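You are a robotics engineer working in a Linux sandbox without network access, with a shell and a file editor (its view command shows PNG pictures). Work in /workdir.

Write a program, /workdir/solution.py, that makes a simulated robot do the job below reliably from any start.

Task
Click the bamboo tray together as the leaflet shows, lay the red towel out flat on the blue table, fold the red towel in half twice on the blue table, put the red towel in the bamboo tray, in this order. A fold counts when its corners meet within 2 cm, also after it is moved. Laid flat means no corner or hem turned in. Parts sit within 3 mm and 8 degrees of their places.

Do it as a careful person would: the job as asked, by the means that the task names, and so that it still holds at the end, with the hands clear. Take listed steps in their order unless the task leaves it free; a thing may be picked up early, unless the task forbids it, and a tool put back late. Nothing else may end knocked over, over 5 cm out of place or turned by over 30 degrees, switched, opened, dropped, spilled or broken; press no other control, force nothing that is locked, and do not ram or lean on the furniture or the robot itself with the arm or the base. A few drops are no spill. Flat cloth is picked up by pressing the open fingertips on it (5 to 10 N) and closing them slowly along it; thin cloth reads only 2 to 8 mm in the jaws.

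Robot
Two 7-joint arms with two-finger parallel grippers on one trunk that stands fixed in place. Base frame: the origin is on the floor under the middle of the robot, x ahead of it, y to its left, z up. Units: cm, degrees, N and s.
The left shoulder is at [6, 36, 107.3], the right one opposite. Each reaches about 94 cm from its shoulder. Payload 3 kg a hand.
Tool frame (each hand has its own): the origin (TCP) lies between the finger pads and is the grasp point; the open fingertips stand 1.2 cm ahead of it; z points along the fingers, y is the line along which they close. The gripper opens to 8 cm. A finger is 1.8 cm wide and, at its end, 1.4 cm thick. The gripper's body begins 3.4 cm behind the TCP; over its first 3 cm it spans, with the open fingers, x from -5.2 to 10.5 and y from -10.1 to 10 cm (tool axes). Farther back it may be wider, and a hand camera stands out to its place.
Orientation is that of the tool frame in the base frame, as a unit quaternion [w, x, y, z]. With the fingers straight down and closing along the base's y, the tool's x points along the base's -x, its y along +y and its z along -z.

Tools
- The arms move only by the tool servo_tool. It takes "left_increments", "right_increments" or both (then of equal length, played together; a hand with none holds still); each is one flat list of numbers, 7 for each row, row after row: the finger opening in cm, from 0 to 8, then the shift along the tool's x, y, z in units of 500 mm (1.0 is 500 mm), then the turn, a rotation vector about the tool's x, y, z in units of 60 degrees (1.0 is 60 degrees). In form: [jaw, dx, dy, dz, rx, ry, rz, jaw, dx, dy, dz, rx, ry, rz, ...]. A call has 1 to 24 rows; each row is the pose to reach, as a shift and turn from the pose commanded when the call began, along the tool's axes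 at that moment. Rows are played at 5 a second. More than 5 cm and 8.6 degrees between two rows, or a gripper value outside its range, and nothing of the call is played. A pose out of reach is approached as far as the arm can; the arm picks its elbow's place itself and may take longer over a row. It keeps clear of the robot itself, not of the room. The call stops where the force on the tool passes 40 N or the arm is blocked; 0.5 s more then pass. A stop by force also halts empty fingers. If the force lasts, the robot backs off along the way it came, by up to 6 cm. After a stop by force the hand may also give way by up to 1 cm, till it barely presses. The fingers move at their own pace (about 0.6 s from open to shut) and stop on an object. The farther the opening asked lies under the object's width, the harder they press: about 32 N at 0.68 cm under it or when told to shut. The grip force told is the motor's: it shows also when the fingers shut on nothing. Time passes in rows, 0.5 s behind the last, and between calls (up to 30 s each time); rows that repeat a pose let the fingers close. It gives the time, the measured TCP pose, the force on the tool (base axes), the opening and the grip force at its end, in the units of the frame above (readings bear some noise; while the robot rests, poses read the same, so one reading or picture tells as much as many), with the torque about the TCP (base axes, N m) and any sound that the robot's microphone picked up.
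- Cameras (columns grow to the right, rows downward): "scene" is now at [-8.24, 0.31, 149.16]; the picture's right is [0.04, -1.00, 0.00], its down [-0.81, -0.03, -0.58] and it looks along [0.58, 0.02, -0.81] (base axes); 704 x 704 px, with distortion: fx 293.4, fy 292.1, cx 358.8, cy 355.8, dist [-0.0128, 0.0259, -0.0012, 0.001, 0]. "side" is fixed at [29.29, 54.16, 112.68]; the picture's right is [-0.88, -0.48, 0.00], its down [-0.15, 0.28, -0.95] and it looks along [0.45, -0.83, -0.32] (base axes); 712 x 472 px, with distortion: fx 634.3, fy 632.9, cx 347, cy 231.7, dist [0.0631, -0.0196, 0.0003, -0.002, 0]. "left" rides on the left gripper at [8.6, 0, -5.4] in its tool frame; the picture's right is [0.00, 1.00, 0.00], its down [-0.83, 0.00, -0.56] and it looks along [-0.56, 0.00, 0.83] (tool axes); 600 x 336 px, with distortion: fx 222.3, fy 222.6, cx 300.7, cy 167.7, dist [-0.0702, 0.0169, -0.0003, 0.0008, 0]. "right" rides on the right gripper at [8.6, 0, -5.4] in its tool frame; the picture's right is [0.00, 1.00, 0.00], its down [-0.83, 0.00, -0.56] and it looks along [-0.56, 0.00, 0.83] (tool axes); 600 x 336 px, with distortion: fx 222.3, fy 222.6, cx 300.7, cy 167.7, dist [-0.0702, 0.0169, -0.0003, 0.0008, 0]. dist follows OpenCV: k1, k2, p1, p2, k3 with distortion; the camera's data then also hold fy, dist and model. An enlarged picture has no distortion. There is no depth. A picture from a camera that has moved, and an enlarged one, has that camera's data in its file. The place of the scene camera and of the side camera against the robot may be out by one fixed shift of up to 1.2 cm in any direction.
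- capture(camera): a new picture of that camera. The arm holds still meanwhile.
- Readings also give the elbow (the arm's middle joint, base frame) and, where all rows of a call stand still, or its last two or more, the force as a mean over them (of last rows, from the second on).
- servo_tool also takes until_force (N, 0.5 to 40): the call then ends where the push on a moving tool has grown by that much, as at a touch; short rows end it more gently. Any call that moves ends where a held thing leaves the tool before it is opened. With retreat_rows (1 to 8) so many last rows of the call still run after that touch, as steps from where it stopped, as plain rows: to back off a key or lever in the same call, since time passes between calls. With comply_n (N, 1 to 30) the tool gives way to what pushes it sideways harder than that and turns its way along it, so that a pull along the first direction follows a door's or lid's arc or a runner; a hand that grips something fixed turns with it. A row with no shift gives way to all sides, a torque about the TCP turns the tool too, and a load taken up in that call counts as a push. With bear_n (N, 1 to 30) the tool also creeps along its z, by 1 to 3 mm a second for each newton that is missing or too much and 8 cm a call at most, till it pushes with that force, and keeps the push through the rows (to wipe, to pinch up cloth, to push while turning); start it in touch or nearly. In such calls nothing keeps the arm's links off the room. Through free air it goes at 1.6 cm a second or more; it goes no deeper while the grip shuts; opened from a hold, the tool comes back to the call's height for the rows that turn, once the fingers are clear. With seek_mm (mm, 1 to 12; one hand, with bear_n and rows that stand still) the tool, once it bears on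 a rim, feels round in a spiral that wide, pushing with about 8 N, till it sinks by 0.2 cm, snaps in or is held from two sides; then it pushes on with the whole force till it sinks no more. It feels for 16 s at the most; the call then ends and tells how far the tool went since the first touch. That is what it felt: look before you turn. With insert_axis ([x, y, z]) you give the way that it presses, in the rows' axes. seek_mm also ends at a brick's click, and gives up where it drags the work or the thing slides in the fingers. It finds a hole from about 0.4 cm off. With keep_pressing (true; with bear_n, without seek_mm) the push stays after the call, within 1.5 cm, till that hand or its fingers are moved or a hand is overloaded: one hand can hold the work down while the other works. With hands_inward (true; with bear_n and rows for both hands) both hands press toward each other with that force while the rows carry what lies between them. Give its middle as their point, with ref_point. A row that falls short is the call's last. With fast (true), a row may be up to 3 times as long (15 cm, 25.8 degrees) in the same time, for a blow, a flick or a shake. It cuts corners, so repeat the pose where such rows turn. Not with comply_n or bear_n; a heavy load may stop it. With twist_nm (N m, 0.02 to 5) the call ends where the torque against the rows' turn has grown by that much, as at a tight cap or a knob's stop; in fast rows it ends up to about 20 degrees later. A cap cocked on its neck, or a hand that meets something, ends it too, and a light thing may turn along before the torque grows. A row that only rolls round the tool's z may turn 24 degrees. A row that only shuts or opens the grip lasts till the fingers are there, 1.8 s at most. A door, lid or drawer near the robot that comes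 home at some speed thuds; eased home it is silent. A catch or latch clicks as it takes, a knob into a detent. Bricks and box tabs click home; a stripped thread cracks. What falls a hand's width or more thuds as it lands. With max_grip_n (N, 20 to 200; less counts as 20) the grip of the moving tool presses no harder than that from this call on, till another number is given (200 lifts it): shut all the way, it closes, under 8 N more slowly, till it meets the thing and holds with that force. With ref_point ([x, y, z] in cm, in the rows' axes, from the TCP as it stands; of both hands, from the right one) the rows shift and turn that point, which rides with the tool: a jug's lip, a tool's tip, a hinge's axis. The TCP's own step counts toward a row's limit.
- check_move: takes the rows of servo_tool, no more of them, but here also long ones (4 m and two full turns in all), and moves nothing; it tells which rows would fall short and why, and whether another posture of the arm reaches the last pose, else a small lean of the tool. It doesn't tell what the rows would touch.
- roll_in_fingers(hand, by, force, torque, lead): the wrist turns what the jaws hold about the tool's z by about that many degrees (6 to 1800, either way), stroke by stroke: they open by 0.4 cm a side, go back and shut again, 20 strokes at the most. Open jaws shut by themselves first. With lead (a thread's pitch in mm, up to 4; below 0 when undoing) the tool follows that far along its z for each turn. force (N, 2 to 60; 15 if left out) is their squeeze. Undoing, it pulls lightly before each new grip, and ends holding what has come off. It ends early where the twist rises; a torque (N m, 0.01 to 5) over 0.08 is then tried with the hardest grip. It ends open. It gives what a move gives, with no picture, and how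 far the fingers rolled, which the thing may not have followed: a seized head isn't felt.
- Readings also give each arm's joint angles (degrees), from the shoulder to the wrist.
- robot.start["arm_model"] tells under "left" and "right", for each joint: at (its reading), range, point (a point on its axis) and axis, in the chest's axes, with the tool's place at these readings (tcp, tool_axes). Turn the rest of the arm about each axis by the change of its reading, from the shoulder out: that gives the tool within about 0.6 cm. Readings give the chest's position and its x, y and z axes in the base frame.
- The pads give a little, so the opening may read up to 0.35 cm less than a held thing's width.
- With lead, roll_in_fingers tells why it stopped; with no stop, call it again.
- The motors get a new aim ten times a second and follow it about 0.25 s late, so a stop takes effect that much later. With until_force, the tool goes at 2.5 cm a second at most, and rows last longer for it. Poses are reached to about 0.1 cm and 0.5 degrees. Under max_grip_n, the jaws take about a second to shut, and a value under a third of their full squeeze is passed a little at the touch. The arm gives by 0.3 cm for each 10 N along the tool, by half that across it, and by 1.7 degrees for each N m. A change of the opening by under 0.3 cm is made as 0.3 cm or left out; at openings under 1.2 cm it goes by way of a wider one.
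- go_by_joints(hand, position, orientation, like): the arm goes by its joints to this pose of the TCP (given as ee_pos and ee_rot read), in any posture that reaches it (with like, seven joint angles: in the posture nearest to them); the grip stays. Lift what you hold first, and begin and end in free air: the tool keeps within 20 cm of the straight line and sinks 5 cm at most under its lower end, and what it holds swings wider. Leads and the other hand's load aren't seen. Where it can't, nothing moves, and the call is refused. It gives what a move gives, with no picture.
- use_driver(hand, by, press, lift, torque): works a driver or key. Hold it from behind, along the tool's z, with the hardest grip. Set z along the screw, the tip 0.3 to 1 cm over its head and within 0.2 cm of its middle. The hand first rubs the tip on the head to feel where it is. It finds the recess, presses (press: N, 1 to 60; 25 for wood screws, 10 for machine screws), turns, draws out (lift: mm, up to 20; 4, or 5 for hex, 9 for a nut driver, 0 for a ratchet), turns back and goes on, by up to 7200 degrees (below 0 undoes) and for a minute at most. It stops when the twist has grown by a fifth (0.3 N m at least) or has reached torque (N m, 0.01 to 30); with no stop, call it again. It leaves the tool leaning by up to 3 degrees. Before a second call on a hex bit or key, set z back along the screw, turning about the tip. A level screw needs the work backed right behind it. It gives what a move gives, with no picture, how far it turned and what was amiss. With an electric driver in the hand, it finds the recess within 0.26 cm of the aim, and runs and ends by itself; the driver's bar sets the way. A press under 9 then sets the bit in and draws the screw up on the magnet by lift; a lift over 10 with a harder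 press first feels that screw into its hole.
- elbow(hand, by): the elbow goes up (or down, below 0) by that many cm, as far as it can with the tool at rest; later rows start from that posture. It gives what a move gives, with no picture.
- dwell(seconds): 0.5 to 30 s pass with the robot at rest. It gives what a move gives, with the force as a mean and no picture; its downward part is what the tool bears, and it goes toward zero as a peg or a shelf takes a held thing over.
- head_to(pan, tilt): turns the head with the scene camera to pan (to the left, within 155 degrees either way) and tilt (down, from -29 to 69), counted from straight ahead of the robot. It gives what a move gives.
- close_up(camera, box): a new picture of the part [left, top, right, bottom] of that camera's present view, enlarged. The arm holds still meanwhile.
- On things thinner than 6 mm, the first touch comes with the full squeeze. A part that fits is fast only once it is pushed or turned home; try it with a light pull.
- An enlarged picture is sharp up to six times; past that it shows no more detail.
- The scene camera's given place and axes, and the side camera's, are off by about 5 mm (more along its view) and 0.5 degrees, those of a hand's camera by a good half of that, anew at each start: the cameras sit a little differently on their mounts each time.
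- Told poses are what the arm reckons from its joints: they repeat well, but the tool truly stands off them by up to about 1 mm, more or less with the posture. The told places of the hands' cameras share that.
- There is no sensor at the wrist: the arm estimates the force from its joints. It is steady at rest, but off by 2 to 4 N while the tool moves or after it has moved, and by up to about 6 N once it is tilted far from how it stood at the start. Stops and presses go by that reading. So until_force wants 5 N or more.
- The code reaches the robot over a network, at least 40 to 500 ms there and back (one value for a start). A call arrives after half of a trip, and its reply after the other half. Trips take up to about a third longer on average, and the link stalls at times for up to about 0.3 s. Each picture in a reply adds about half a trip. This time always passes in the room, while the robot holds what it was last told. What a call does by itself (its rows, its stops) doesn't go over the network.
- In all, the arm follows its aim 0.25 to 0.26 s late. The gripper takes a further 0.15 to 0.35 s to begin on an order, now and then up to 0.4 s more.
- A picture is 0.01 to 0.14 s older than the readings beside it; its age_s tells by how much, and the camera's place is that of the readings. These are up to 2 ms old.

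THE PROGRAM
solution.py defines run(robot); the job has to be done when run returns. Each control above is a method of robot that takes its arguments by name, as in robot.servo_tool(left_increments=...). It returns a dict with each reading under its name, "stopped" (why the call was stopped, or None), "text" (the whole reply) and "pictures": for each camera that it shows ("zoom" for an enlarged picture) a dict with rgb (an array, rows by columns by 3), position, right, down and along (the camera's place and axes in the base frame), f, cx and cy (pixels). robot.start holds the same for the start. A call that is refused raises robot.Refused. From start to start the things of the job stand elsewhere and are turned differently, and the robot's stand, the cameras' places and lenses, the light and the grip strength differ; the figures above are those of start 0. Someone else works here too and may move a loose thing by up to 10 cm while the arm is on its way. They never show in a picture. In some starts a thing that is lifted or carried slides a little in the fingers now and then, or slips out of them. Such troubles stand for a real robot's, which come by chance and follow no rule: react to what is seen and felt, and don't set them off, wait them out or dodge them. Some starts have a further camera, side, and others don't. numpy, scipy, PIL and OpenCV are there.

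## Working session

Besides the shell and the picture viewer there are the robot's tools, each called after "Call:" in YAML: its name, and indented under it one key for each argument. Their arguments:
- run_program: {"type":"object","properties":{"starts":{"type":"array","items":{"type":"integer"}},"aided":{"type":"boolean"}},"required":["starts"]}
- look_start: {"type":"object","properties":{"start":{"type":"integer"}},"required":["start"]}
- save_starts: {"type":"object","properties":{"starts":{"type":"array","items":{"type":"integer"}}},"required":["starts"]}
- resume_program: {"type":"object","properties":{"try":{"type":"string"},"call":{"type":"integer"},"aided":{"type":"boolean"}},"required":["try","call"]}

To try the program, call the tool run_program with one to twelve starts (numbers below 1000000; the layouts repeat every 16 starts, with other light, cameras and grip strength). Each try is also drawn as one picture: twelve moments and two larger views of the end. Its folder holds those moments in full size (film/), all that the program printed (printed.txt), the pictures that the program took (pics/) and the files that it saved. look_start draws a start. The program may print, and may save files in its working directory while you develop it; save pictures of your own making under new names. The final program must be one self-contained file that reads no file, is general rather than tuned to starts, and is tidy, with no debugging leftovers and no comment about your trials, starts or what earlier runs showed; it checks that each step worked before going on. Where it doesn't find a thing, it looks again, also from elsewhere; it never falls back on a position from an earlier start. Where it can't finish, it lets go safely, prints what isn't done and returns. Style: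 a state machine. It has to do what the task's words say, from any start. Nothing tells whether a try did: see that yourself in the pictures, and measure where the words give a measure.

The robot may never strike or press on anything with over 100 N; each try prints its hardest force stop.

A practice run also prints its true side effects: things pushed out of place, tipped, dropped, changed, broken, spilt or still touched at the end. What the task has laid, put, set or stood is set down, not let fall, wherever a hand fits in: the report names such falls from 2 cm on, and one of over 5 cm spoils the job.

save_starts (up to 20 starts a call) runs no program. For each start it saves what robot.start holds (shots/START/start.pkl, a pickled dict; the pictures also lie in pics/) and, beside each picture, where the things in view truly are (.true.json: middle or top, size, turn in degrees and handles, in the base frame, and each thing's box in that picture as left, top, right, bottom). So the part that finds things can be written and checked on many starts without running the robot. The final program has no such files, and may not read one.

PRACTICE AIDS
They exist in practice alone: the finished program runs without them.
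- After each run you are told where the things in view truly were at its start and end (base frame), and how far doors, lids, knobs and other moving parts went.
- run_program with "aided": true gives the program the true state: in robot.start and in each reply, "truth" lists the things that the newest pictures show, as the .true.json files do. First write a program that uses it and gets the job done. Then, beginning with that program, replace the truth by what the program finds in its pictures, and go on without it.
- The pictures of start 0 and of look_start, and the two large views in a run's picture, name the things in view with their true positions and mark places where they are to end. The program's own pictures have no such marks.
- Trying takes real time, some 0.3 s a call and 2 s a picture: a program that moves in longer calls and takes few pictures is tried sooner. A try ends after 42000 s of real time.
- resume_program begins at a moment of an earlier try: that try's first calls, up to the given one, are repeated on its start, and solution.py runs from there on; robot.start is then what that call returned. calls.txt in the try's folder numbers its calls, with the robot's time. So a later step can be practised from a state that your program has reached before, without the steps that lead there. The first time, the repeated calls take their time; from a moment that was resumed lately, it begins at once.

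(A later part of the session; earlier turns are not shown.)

View /workdir/dev/m.png

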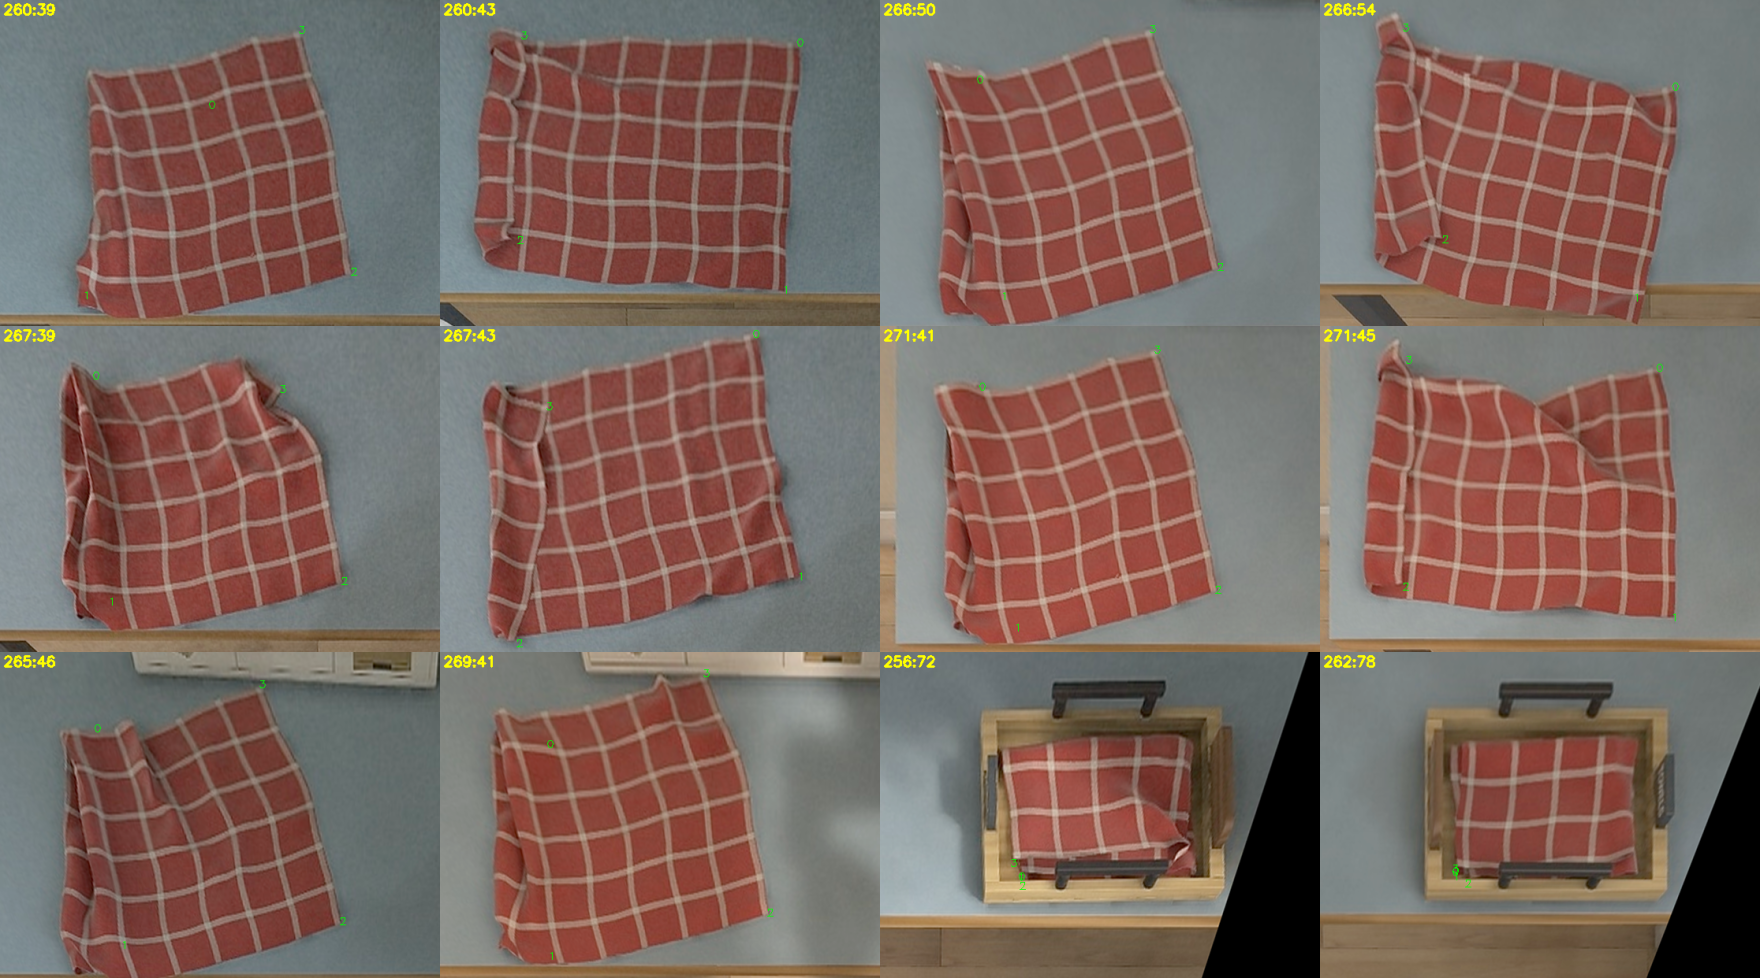

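```bash
cd /workdir; wc -l src/*; cat src/i_towel.py
```

```text
    95 src/a_geo.py
   108 src/b_shapes.py
   214 src/c_view.py
   147 src/d_find.py
   199 src/e_arms.py
    39 src/f_eyes.py
   141 src/g_place.py
   380 src/h_assembly.py
   548 src/i_towel.py
    61 src/z_job.py
  1932 total


# ---------------------------------------------------------------- the towel

LENGTH, WIDTH = 49.9, 35.4      # of the towel
LOW = TOP + 0.7                 # fingertips just above flat cloth
PINCH = 4.5                     # opening of the fingers for a pinch
MARGIN = 2.6                    # a fold leaves the towel about this far from the table's edge
OVERHANG = 1.9                  # so much cloth beyond the table's edge lets a finger get under it
BESIDE = 2.3                    # how far from the ends of that cloth the hands take it
OUTWARD, ALONG, CROSSWISE = (0, 180), (180, 180), (90, 270)     # headings of the hands in a hold
ANY_WAY = [(90, 90), ALONG, OUTWARD, (0, 0)]
NEAR, RIGHT, FAR, LEFT = range(4)       # the sides of the towel's outline


class Hold(collections.namedtuple("Hold", "middle way span headings lean")):
    """Both hands on the towel: the middle between their fingertips, the bearing and the distance from the
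    right hand to the left, their cameras' headings counted from that bearing, and how their wrists lean."""

    def point(self, hand):
        return self.middle + SIDE[hand] * self.span / 2 * toward(self.way)

    def pose(self, hand):
        k = HANDS.index(hand)
        return tips_at(self.point(hand), self.way + self.headings[k], np.broadcast_to(self.lean, (2, 3))[k])

    def poses(self):
        return {hand: self.pose(hand) for hand in HANDS}

    def strain(self):
        return sum(strain(hand, self.pose(hand)) for hand in HANDS)

    def crowding(self):
        """Zero while each wrist, seen from above, keeps well away from the other arm."""
        total = 0
        for hand, other in (HANDS, HANDS[::-1]):
            arm = outreach(other, self.pose(other))[:2]
            wrist = (outreach(hand, self.pose(hand)) + shoulder(hand) - shoulder(other))[:2]
            total += max(0, 1 - np.linalg.norm(wrist - arm * np.clip(wrist @ arm / (arm @ arm), 0, 1)) / 22) ** 2
        return total

    def at(self, x=None, y=None, z=None, **changes):
        middle = [old if new is None else new for old, new in zip(self.middle, (x, y, z))]
        return self._replace(middle=np.array(middle), **changes)

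    def __repr__(s): return "Hold(%s way %.0f span %.1f %s lean %s)" % (s.middle, s.way, s.span, s.headings, np.broadcast_to(s.lean, (2, 3))[:, :2].ravel().round())  #DEV
    def towards(self, other, count=4):
        """Holds that lead evenly to another one."""
        return [Hold(*(np.add(a, np.subtract(b, a) * k / count) for a, b in zip(self, other)))
                for k in range(1, count + 1)]


def easiest(hold):
    """A hold on the table whose hands lean about their closing lines, no more than the arms ask for."""
    sides = np.array([toward(hold.way + heading) for heading in hold.headings])
    return min((hold.at(z=LOW + np.abs(leans).max() / 65, lean=sides * np.c_[list(leans)])
                for leans in itertools.product((0, 10, -10, 21, -21), repeat=2)),
               key=lambda option: option.strain() + 2 * option.crowding() + np.linalg.norm(option.lean) / 100)


def airborne(hold):
    """A hold in the air whose hands lean as the reach asks for; the nearer one ducks out from under the other arm."""
    leans = np.array([reaching(hand, hold.point(hand)) for hand in HANDS])
    behind = toward(hold.way)[0]
    near = int(behind > 0)
    aside = SIDE[HANDS[near]] * (21 + 29 * ramp(hold.middle[2] - TOP, 8, 25))
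    leans[near] += abs(behind) * (leans[1 - near] * X + aside * Y - leans[near])
    return hold.at(lean=leans)


def laying(high, end, way, length):
    """Holds that bring a hanging towel to where its hem is to lie, and holds that lay it down along a way from there."""
    start = end.at(*(end.middle + length * Z - (length + 3) * way))
    touch = start.at(*(start.middle + 7 * way - 4.5 * Z))
    return [list(map(airborne, holds)) for holds in (high.towards(start, 6), [touch, *touch.towards(end)])]


class Laundry(Workplace):
    """The states that lay the towel flat, fold it and put it in the tray."""

    towel = None                # its outline at the last look
    folds = 0
    depths = None               # of the folded towel's sides, measured while all of it lay on the table
    tugs = 0                    # how often it was smoothed since it was laid down
    trailing = None             # the side of its outline that trailed when it was laid down
    tries = 0                   # how often its middle line was pinched
    laid_in = False             # whether it was let go in the tray

    @property
    def middle(self):
        """Where, along the table, both hands reach the towel best."""
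        return 0.73 * self.front - 21

    def see_towel(self, height=TOP):
        self.arms.park(jaw=PINCH)
        view = self.eyes.scene((self.front - 8, self.front + 58), (self.middle - 48, self.middle + 58))
        self.towel = Outline(view, self, height)
        log("  towel", view.n, self.towel.area / LENGTH / WIDTH, self.towel.sides, self.towel.flaws, self.towel.dent)  #DEV
        log("   seen", self.towel.corners[:, :2].ravel(), "true", *true_towel(view))  #DEV
        return self.towel

    def holds_cloth(self, hand):
        return self.arms.jaw[hand] == 0 and self.arms.width(hand) >= 0.1

    def as_held(self, hold):
        """A hold with the places that the fingertips have now."""
        left, right = (tips(self.arms.pose(hand)) for hand in HANDS)
        return hold.at(*(left + right) / 2, way=wrap(bearing(left - right), hold.way), span=np.linalg.norm(left - right))

    def lead(self, *holds, step=3.0, **options):
        """Carry the towel through holds; a wad that gives in the fingers is no slip while they still hold cloth."""
        paths = {hand: [hold.pose(hand) for hold in holds] for hand in HANDS}
        try:
            arrived = self.arms.follow(paths, step, **options)
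        except Trouble:
            log("  gave", [self.arms.width(h) for h in HANDS])  #DEV
            arrived = all(map(self.holds_cloth, HANDS)) and self.arms.follow(paths, step, **options)
        if any(self.arms.jaw[hand] == 0 and not self.holds_cloth(hand) for hand in HANDS):
            raise Trouble("the towel has slipped out of the fingers")
        if not arrived and "until_force" not in options:
            raise Trouble("the hands do not get through with the towel")

    def come_down(self, goals):
        """Lower hands to the cloth, slowly enough to stop at anything in their way."""
        self.arms.follow({hand: [goal] for hand, goal in goals.items()}, step=1.5, until_force=18)
        if any(self.arms.pose(hand)[2, 3] > goal[2, 3] + 1 for hand, goal in goals.items()):
            raise Trouble("the fingers do not get down to the towel")

    def pinch(self, goals, wide=PINCH, slack=None):
        """Press open fingertips on the cloth, push it together by the slack, and shut them."""
        arms, centre = self.arms, self.towel.cloth.mean(0)
        arms.travel({hand: raised(goal, 7) for hand, goal in goals.items()}, jaw=wide)
        for force, least in ((8, 0.15), (10, 0.15), (10, 0.1)):
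            self.come_down(goals)
            pushed = {hand: shift(*(slack[hand] if slack else ())) @ arms.pose(hand) for hand in goals}
            arms.play({hand: [(wide, arms.pose(hand))] * 3 + [(opening, pushed[hand]) for opening in (wide, wide / 2, 0, 0)]
                       for hand in goals}, bear_n=force)
            if max(map(arms.width, goals)) > 0.7:
                log("  still open", [arms.width(h) for h in goals])  #DEV
                arms.play({hand: [(0, arms.pose(hand))] * 4 for hand in goals}, bear_n=force)
            log("  pinch", [(h, tips(arms.pose(h)), arms.width(h)) for h in goals])  #DEV
            goals = {hand: shift(*1.7 * toward(bearing(centre - tips(goal)))) @ goal
                     for hand, goal in goals.items() if arms.width(hand) < least}
            if not goals:
                return
            arms.grip(goals, wide)
            arms.follow({hand: [raised(goal, 2)] for hand, goal in goals.items()})
        raise Trouble("the towel does not come up in the fingers")

    def let_go(self, strokes):
        """Open the hands a little and stroke the pinched ridges out, each hand along its way."""
        self.arms.grip(strokes, 3.0)
        self.arms.follow({hand: [shift(*way) @ self.arms.pose(hand)] for hand, way in strokes.items()}, step=1.5)
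        self.arms.rise(strokes, 12)

    def tug(self, hold, goal):
        """Press the fingertips on the cloth and slide it along with them."""
        arms = self.arms
        arms.travel(hold.at(z=TOP + 6).poses(), jaw=1.3)
        self.come_down(hold.at(z=hold.middle[2] - 0.25).poses())
        steps = int(np.clip(max(apart(hold.pose(hand), goal.pose(hand)) @ [0.7, 0.15] for hand in HANDS) + 3, 4, 18))
        holds = [hold] * 5 + hold.towards(goal, steps) + [goal]
        arms.play({hand: [(1.3, raised(step.pose(hand), arms.pose(hand)[2, 3] - hold.pose(hand)[2, 3])) for step in holds]
                   for hand in HANDS}, bear_n=V.press)
        log("  tugged", [(tips(arms.pose(h)), arms.force(h)) for h in HANDS])  #DEV
        arms.rise(HANDS, 8)

    def draw_towel_aside(self):
        """Draw the towel to the left by its left edge, to bare what lies under it."""
        cloth = self.see_towel().cloth
        strip = cloth[(np.abs(cloth[:, 0] - np.median(cloth[:, 0])) < 3) & on_table(self.table, cloth, 1)]
        if strip[:, 1].min() > self.table[1, 3] + 20 or strip[:, 1].max() > self.table[1, 3] + 62:
            raise Trouble(f"the {self.kind} is not in sight")
        goal = tips_at((strip[:, 0].mean(), strip[:, 1].max() - 3.5, LOW), 180)
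        self.pinch({"left": goal})
        with contextlib.suppress(Trouble):
            self.arms.move("left", shift(0, 3, 0.6) @ goal, step=1)
        self.arms.move("left", shift(0, 11, 0.6) @ goal, shift(0, 12, 0) @ goal, step=2.5)
        self.let_go({"left": 4 * Y + 0.5 * Z})
        return self.find_parts

    def bring_tray(self, y):
        """Slide the tray near the table's front, lengthwise, unless it stands there; tells whether it did."""
        self.arms.park()
        self.follow_tray()
        goal = shift(max(self.front + 14.5, 50), y, TOP) @ turn(Z, wrap(90, bearing(self.tray[:3, 0]), 180))
        there = np.all(apart(self.tray, goal) < [2, 4])
        log("  tray", spot(self.tray), bearing(self.tray[:3, 0]), "goal", spot(goal), there)  #DEV
        if not there:
            self.slide_tray(goal)
        return there

    def clear_table(self):
        """Move the tray to the right, out of the towel's way."""
        self.bring_tray(max(self.table[1, 3] - TABLE_SIZE[1] / 2 + 18, self.middle - 56))
        V.begin(self)  #DEV
        return self.judge_towel

    def worst_corner(self):
        return self.towel.flaws[self.bare(self.towel.corners, 1.5)].max(initial=0)

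    def lies_open(self):
        """Whether all four corners show, with no more than wrinkles between them."""
        towel = self.towel
        sides = np.roll(towel.sides, towel.first) - [LENGTH, WIDTH] * 2
        return np.all((sides < 2.5) & (sides > -6)) and self.worst_corner() < 9.5 and towel.area > 0.9 * LENGTH * WIDTH

    def lies_folded(self):
        """Whether the outline is that of the folds made so far."""
        size, sides = np.array([LENGTH / 2, WIDTH / self.folds]), self.towel.sides.reshape(2, 2).max(0)
        return np.all(np.abs(sides - size) < 3.3) and 0.8 < self.towel.area / size.prod() < 1.25

    def front_edge(self):
        """Both ends of the folded towel's front edge; once over the table's edge, they are reckoned from the back."""
        front, back = (np.array([self.towel.square_corner(k) for k in corners]) for corners in ((0, 1), (3, 2)))
        if self.depths is None:
            self.depths = back[:, 0] - front[:, 0]
        elif front[:, 0].min() < self.front + 0.5:
            front[:, 0] = back[:, 0] - self.depths
        return front

    def judge_towel(self):
        """Go on from how the towel lies."""
        self.see_towel()
        if self.folds and self.lies_folded():
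            log("  front edge", *self.front_edge(), "depth", self.depths, "front", self.front)  #DEV
            if any(abs(self.front - OVERHANG - end[0]) > 0.7 for end in self.front_edge()):
                return self.draw_to_edge
            return self.fold_again if self.folds == 1 else self.stow
        self.folds = 0
        if not self.lies_open():
            return self.spread
        if not self.bare(self.towel.rim, 0.6).all() or self.effort(self.crease_hold()) > 2.5:
            return self.drag
        slack = max(slack for slack, _ in self.lines())
        log("  slack", np.array([slack for slack, _ in self.lines()]), self.tugs)  #DEV
        if slack < 0.7 + 0.1 * self.tugs and self.towel.dent < 1.8 and self.worst_corner() < 6.5:
            return self.fold
        return self.smooth if self.tugs < 4 else self.spread

    def effort(self, hold):
        """Zero for a hold that the arms reach with ease and with room round the hands."""
        room = min(gap(hand_shape(PINCH), pose, self.obstacles()) for pose in hold.poses().values())
        return 4 * hold.strain() + 4 * max(0, 1.5 - room) + (abs(hold.way - 90) / 105) ** 6

    def holds_at(self, points, choices):
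        """The ways to share two points of the cloth between the hands, each with its cost."""
        usable = self.towel.cloth[self.bare(self.towel.cloth, 3)]
        if not len(usable):
            raise Trouble("the towel does not lie on the table")
        near = [point if self.bare(point, 1.5) else usable[np.linalg.norm(usable - point, axis=1).argmin()]
                for point in points]
        for (left, right), headings in itertools.product((near, near[::-1]), choices):
            hold = easiest(Hold((left + right) / 2, wrap(bearing(left - right), 90), np.linalg.norm(left - right),
                                headings, 0 * X))
            turned = sum(abs(wrap(hold.way + heading - 180)) for heading in headings) / 360
            yield self.effort(hold) + turned + np.linalg.norm(np.subtract(near, points)) / 2, hold

    def cheapest(self, options):
        """Of options (cost, holds in turn, ...), the cheapest whose holds the arms can reach; None if none is."""
        for option in sorted(options, key=lambda item: item[0])[:8]:
            cost, holds = option[:2]
            paths = {hand: self.arms.route(hand, raised(holds[0].pose(hand), 7), TOP + 16) + [hold.pose(hand) for hold in holds]
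                     for hand in HANDS}
            log("   option", cost, holds[0])  #DEV
            if self.arms.can_follow(paths):
                return option

    def corner_points(self, side, along, across):
< truncated lines 282-293 >
...               start, way = a + (d - a) * share, unit(b + (c - b) * share - a - (d - a) * share)
                along = (towel.cloth - start)[np.abs((towel.cloth - start) @ np.cross(Z, way)) < 0.6] @ way
                yield size - np.ptp(along), [start + (along.min() + 2.2) * way, start + (along.max() - 2.2) * way]

    def smooth(self):
        """Pull the wrinkles out of the line that has most of them."""
        most = max(slack for slack, _ in self.lines())
        option = self.cheapest([(cost - 2 * slack, [hold, hold.at(span=hold.span + slack + 0.8)])
                                for slack, points in self.lines() if slack > max(0.4, most / 2)
                                for cost, hold in self.holds_at(points, ANY_WAY)])
        if option is None:
            return self.spread
        self.tugs += 1
        self.tug(*option[1])
        return self.judge_towel

    def drag(self):
        """Draw the open towel, by a side that leads, toward where it is folded."""
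        towel, options = self.towel, []
        middle, edges = towel.corners.mean(0), np.roll(towel.corners, -1, 0) - towel.corners
        wanted = [self.front + 20.5, np.clip(middle[1], self.middle - 1, self.middle + 9), TOP] - middle
        swing = wrap(90 - bearing(edges[towel.first] - edges[towel.first + 2]), 0, 180)
        for side, edge in enumerate(map(unit, edges)):
            ahead = max(0, wanted @ np.cross(edge, Z))
            way = ahead * np.cross(edge, Z) + np.clip(wanted @ edge, -ahead - 2, ahead + 2) * edge
            for cost, hold in self.holds_at(self.corner_points(side, 2.5, 2.2), ANY_WAY):
                goal = hold.at(*carry(shift(*(middle + way)) @ turn(Z, swing), hold.middle - middle), way=hold.way + swing)
                goal = easiest(goal.at(span=hold.span + 0.5))
                options.append((cost + self.effort(goal) + np.linalg.norm(wanted - way) - ahead / 5, [hold, goal]))
        option = self.cheapest(options)
        if option is None:
            return self.spread
        self.tug(*option[1])
        return self.judge_towel

    def aloft(self, hold):
        """A hold high enough for the towel to hang free, with the reach to draw the hands apart."""
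        return airborne(hold.at(self.front + 18.7, 3, TOP + 50, span=WIDTH + 1)).at(span=hold.span)

    def corner_hold(self):
        """The best hold for lifting the towel: by a short side with clean corners, best of all one that has trailed."""
        towel, options = self.towel, []
        for side, length in enumerate(towel.sides):
            flaws = np.minimum(towel.flaws[[side, (side + 1) % 4]], 15).sum()
            merit = 6 * (side == self.trailing) + 10 * (side % 2 != towel.first) - flaws / 4
            for headings, along, across, narrowest in ((CROSSWISE, 3.4, 1.2, 22.5), (OUTWARD, 2.3, 1.8, 17)):
                room = min(along, (length - narrowest) / 2)
                for cost, hold in self.holds_at(self.corner_points(side, room, across), [headings]):
                    lifted = hold.at(z=TOP + 12)
                    flips = (towel.cloth.mean(0) - hold.middle) @ toward(hold.way + 90) > 0
                    cost += 4 * (along - room) - merit + (V.outward + 5 * flips) * (headings == OUTWARD)
                    options.append((cost, [hold, lifted, *lifted.towards(self.aloft(hold))]))
        option = self.cheapest(options)
        if option is None:
            raise Trouble("no two corners of the towel are within reach")
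        return option[1][0]

    def stretch(self, high, span):
        """Draw the hands apart, up to a span, till the edge between them is taut."""
        self.lead(high.at(span=span), step=0.3, until_force=5)
        log("  stretched", self.as_held(high).span, self.arms.width("left"), self.arms.width("right"))  #DEV
        return high.at(span=self.as_held(high).span - 0.5)

    def spread(self):
        """Lift the towel by two corners, draw them apart, and lay it down with the held edge leading."""
        arms = self.arms
        if self.towel.area < 0.4 * LENGTH * WIDTH:
            arms.travel({"left": looking_at(self.towel.cloth.mean(0), 38, 180, 22)})
            self.towel = Outline(self.eyes.hand("left"), self, TOP + 0.8)
            log("  from above", self.towel.corners[:, :2].ravel(), self.towel.flaws)  #DEV
            arms.park()
        hold = self.corner_hold()
        log("  hold", hold, "trailing", self.trailing)  #DEV
        self.trailing, self.tugs = None, 0
        slack = np.clip(hold.span - 22.5, 0, PINCH) / 2 * (hold.headings == CROSSWISE)
        self.pinch(hold.poses(), slack={hand: -SIDE[hand] * slack * toward(hold.way) for hand in HANDS})
        V.peek(self)  #DEV
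        hold = self.as_held(hold).at(z=TOP + 12)
        self.lead(hold, *hold.towards(self.aloft(hold)))
        high = self.stretch(self.aloft(hold), WIDTH + 1)
        V.peek(self)  #DEV
        if high.span > WIDTH - 0.5:
            square = airborne(high.at(y=self.middle + 5, z=TOP + 40, way=90))
            self.lead(*map(airborne, high.towards(square)))
            high, way, length = self.stretch(square, LENGTH - 2), -X, WIDTH - 1
            ends = [high.at(self.front + x, z=LOW + 0.5) for x in (3, 1)]
        else:
            way, length, self.trailing = Y, LENGTH - 1.4, RIGHT
            ends = [high.at(y=y, z=LOW + 0.5, way=0) for y in (37.5, 35, 32.5, 30)]
        for end in ends:
            there, down = laying(high, end, way, length)
            if down[-1].strain() < 1.7 and arms.can_follow({hand: [step.pose(hand) for step in there + down] for hand in HANDS}):
                break
        log("  lay", down[-1])  #DEV
        self.lead(*there, rest=5)
        self.lead(*down, step=2.5)
        V.peek(self, "left")  #DEV
        outward = 4 * toward(end.way) if hold.headings == CROSSWISE else 0.5 * toward(end.way)
        self.let_go({hand: SIDE[hand] * outward + 3 * way + 0.3 * Z for hand in HANDS})
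        return self.judge_towel

    def crease_hold(self):
        """The hold at both ends of the flat towel's short middle line."""
        towel, first = self.towel, self.towel.first
        ends = [(towel.corners[k] + towel.corners[(k + 1) % 4]) / 2 for k in (first, first + 2)]
        right, left = sorted(ends, key=lambda end: end @ toward(20))
        middle, way = (left + right) / 2, unit(left - right)
        along = (towel.cloth - middle)[np.abs((towel.cloth - middle) @ np.cross(Z, way)) < 1] @ way
        middle += (along.min() + along.max()) / 2 * way + (LOW + 0.25 - TOP) * Z
        return Hold(middle, bearing(way), np.ptp(along) - 5, ALONG, -19 * way)

    def fold(self):
        """Lift the towel by its short middle line till both halves hang, and lay them down sideways."""
        hold = self.crease_hold()
        bow = (hold.middle - self.towel.corners.mean(0)) @ toward(hold.way)
        log("  crease", hold, "bow", bow)  #DEV
        self.tries += 1
        self.pinch(hold.at(span=hold.span - 0.9 * (self.tries % 2 == 0)).poses(), V.opening)
        V.peek(self)  #DEV
        if max(map(self.arms.width, HANDS)) > 0.38 and self.tries < 5:
            self.arms.grip(HANDS, PINCH + 1)
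            self.arms.rise(HANDS, 12)
            return self.judge_towel
        hold = self.as_held(hold)
        hold = hold.at(z=TOP + 26.5, span=hold.span + 0.3)
        high = hold.at(self.front + MARGIN + WIDTH / 2 + max(bow, 0) / 2, self.middle + 22, way=0, lean=-16 * X - 14 * Y)
        touch = high.at(y=self.middle + 8, z=TOP + 18.5, lean=-18 * X - 5 * Y)
        low = high.at(y=self.middle - 10.5, z=LOW + 0.25, lean=-21 * X + 7 * Y)
        self.lead(hold)
        self.lead(*hold.towards(high))
        self.lead(high.at(y=self.middle + 16, z=TOP + 22.5), touch, *touch.towards(low), low.at(y=self.middle - 12.5))
        V.peek(self, "left")  #DEV
        self.let_go(dict.fromkeys(HANDS, 1.5 * Z - 3.5 * Y))
        self.folds, self.depths, self.trailing = 1, None, None
        return self.judge_towel

    def draw_to_edge(self):
        """Slide the folded towel till its front edge stands out over the table's."""
        left, right = self.front_edge()
        way, middle = bearing(left - right), (left + right) / 2
        inset = 4.6 if middle[0] > self.front - OVERHANG else self.depths.mean() - 4.6
        hold = easiest(Hold(middle + inset * toward(way - 90), way, np.linalg.norm(left - right) - 5, OUTWARD, 0 * X))
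        self.tug(hold, hold.at(self.front - OVERHANG + inset, way=90))
        return self.judge_towel

    def scoop(self):
        """Get a finger of each hand under the cloth that overhangs the table, and shut the other down on it."""
        arms, (left, right), wide = self.arms, self.front_edge(), 6.5
        room = ramp(self.front, 30.5, 35)       # close to the robot's body the hands stand steeper and dip less
        lean = 37 + 8 * room

        def under(x, z, opening=wide):
            lower = np.array([self.front + x, (left + right)[1] / 2, TOP + z])
            return Hold(lower + turn(Y, -lean)[:3, 0] * opening / 2, 90, (left - right)[1] - 2 * BESIDE, OUTWARD, -lean * X)

        arms.travel(under(-4, 14).at(lean=0 * X).poses(), jaw=wide)
        arms.follow({hand: [pose] for hand, pose in under(-4, 10).poses().items()})
        for hand, like in zip(HANDS, ([25, 0, 12, 160, -120, 30, 63], [8, 20, 40, 140, -103, 45, 46])):
            arms.repose(hand, under(-4, 10).pose(hand), like)
        self.lead(under(-4, -1.2 - 2.3 * room), under(-2.5, -2.3 - 1.2 * room), under(-0.6, -2.8 - 0.7 * room),
                  under(-0.45, 0.1), under(0.1, 0.6), step=1.5)
        openings = [*np.arange(wide - 0.8, 1.25, -0.8), 0, 0, 0]
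        arms.play({hand: [(now, under(0.1, 0.6, before).pose(hand)) for before, now in zip([wide] + openings, openings)]
                   for hand in HANDS})
        log("  clamped", [(arms.width(h), arms.force(h)) for h in HANDS], tips(arms.pose("left")))  #DEV
        V.peek(self, "left")  #DEV
        if min(map(arms.width, HANDS)) < 0.1 + 0.08 * self.folds:
            arms.grip(HANDS, 2.0)
            self.lead(under(-3, 3.5, 2.0), step=1.5)
            self.withdraw(under(-3, 3.5, 2.0))
            raise Trouble("not all layers of the towel are in the fingers")
        hold = under(0, 5, 0)
        self.lead(hold)
        return hold

    def withdraw(self, hold):
        """Raise the open hands from the table's edge and set them upright."""
        self.lead(hold.at(z=TOP + 10), hold.at(self.front + 10, z=TOP + 18, lean=0 * X), step=4)

    def fold_again(self):
        """Lift the towel by its front edge, lay it down with the back edge in front, and fold the one onto the other."""
        x = self.front
        taken = x + 0.1 - self.front_edge()[0][0]
        free = WIDTH - taken
        hold = self.scoop()
        up = hold.at(x - 4.5, z=TOP + free + 2.5, lean=0 * X)
        self.lead(up.at(x + 3, lean=-10 * X))
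        self.lead(up, step=1.5, rest=3)
        out = hold.at(x + MARGIN + free - V.loss, z=TOP + 14, lean=-10 * X)
        self.lead(up.at(z=TOP + free - 5), up.at(x + 6, z=TOP + free - 8), out, step=2.5)
        for _ in range(3):
            view = self.eyes.scene((x - 8, x + 30), (out.middle[1] - 22, out.middle[1] + 22))
            left, right = map(Outline(view, self).square_corner, (0, 1))
            log("  out", view.n, taken, tips(self.arms.pose("left")), "tail", left, right, *true_towel(view))  #DEV
            short = x + MARGIN - min(left[0], right[0])
            if short < 1.6:
                break
            out = out.at(out.middle[0] + short)
            self.lead(out, step=1.5)
        way = bearing(left - right)
        if abs(way - 90) > 12 or abs(short) > 4 or abs(np.linalg.norm(left - right) - LENGTH / 2) > 3:
            raise Trouble("the towel does not trail straight from the hands")
        edge, back = left - (hold.span / 2 + BESIDE - 0.45) * toward(way), toward(way - 90)

        def over(along, z, lean):
            return hold.at(*(edge + along * back + z * Z), way=way, lean=-lean * back)

        end = taken + V.back
        self.lead(over(WIDTH / 2, 14.5, 18), over(end + 3, 4.8, 38), over(end, 1.9, 38), step=2.5)
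        V.peek(self, "left")  #DEV
        self.arms.grip(HANDS, 1.3)
        self.lead(over(end - 4, 4.5, 38), step=1.5)
        self.withdraw(over(end - 4, 4.5, 38))
        self.folds, self.depths = 2, None
        return self.judge_towel

    def stow(self):
        """Bring the tray up, take the folded towel by its open edges and lay it in."""
        if not self.bring_tray(np.mean(self.front_edge(), 0)[1] - 32.5):
            return self.judge_towel
        hold, (x, y, _) = self.scoop(), spot(self.tray)
        high = hold.at(self.front + 4, z=TOP + 25, lean=-15 * X)
        way = wrap(bearing(self.tray[:3, 0]), 90, 180)

        def over(along, z):
            return high.at(*(np.array([x, y, TOP + z]) + along * toward(way - 90)), way=way)

        self.lead(high, over(8.5, 25), rest=4)
        self.lead(over(8.5, 17.5), over(-5.2, 3.3), step=2)
        V.peek(self, "left")  #DEV
        self.arms.grip(HANDS, 1.6)
        self.laid_in = True
        self.lead(over(-7.6, 3.6), over(-8.2, 14), step=1.5)
        return self.check_stowed

    def check_stowed(self):
        """See that the towel lies folded within the tray's walls."""
        towel = self.see_towel(TOP + RIM)
        within = in_tray(self.tray, towel.cloth, -2).mean()
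        log("  within", within)  #DEV
        V.finish(self)  #DEV
        if within > 0.95 and 0.75 < towel.area / (LENGTH * WIDTH / 4) < 1.45:
            return None
        self.laid_in = within > 0.1
        return self.give_up if self.laid_in else self.clear_table

    def put_towel_down(self):
        """Take an empty hand away, lower cloth that is still held onto the table, and let go of it."""
        arms = self.arms
        holding = [hand for hand in HANDS if self.holds_cloth(hand)]
        arms.follow({hand: [raised(arms.pose(hand), 0 if hand in holding else 8)] for hand in HANDS}, step=2)
        if not holding:
            return
        arms.park([hand for hand in HANDS if hand not in holding])
        now, y = np.mean([tips(arms.pose(hand)) for hand in holding], 0), self.middle + 5 + 8 * sum(map(SIDE.get, holding))

        def upright(*points):
            """Paths that bring the middle of the hands' hold through points."""
            return {hand: [motion(np.r_[(tips(pose) - now) * [1, 1, 0] + point, -slant(pose)]) @ shift(*-tips(pose)) @ pose
                           for point in points] for hand in holding for pose in [arms.pose(hand)]}

        high = now[2] > TOP + 8
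        down = upright([self.front + 18, y, TOP + 2] if high else [*now[:2], TOP + 2])
        if high:
            arms.follow(upright([*now[:2], max(now[2], TOP + 26)], [self.front + 24, y, TOP + 42], [self.front + 18, y, TOP + 14]), step=3)
        arms.follow(down, step=1.5, until_force=12)
        arms.grip(holding, PINCH)
        arms.rise(holding, 12)
```

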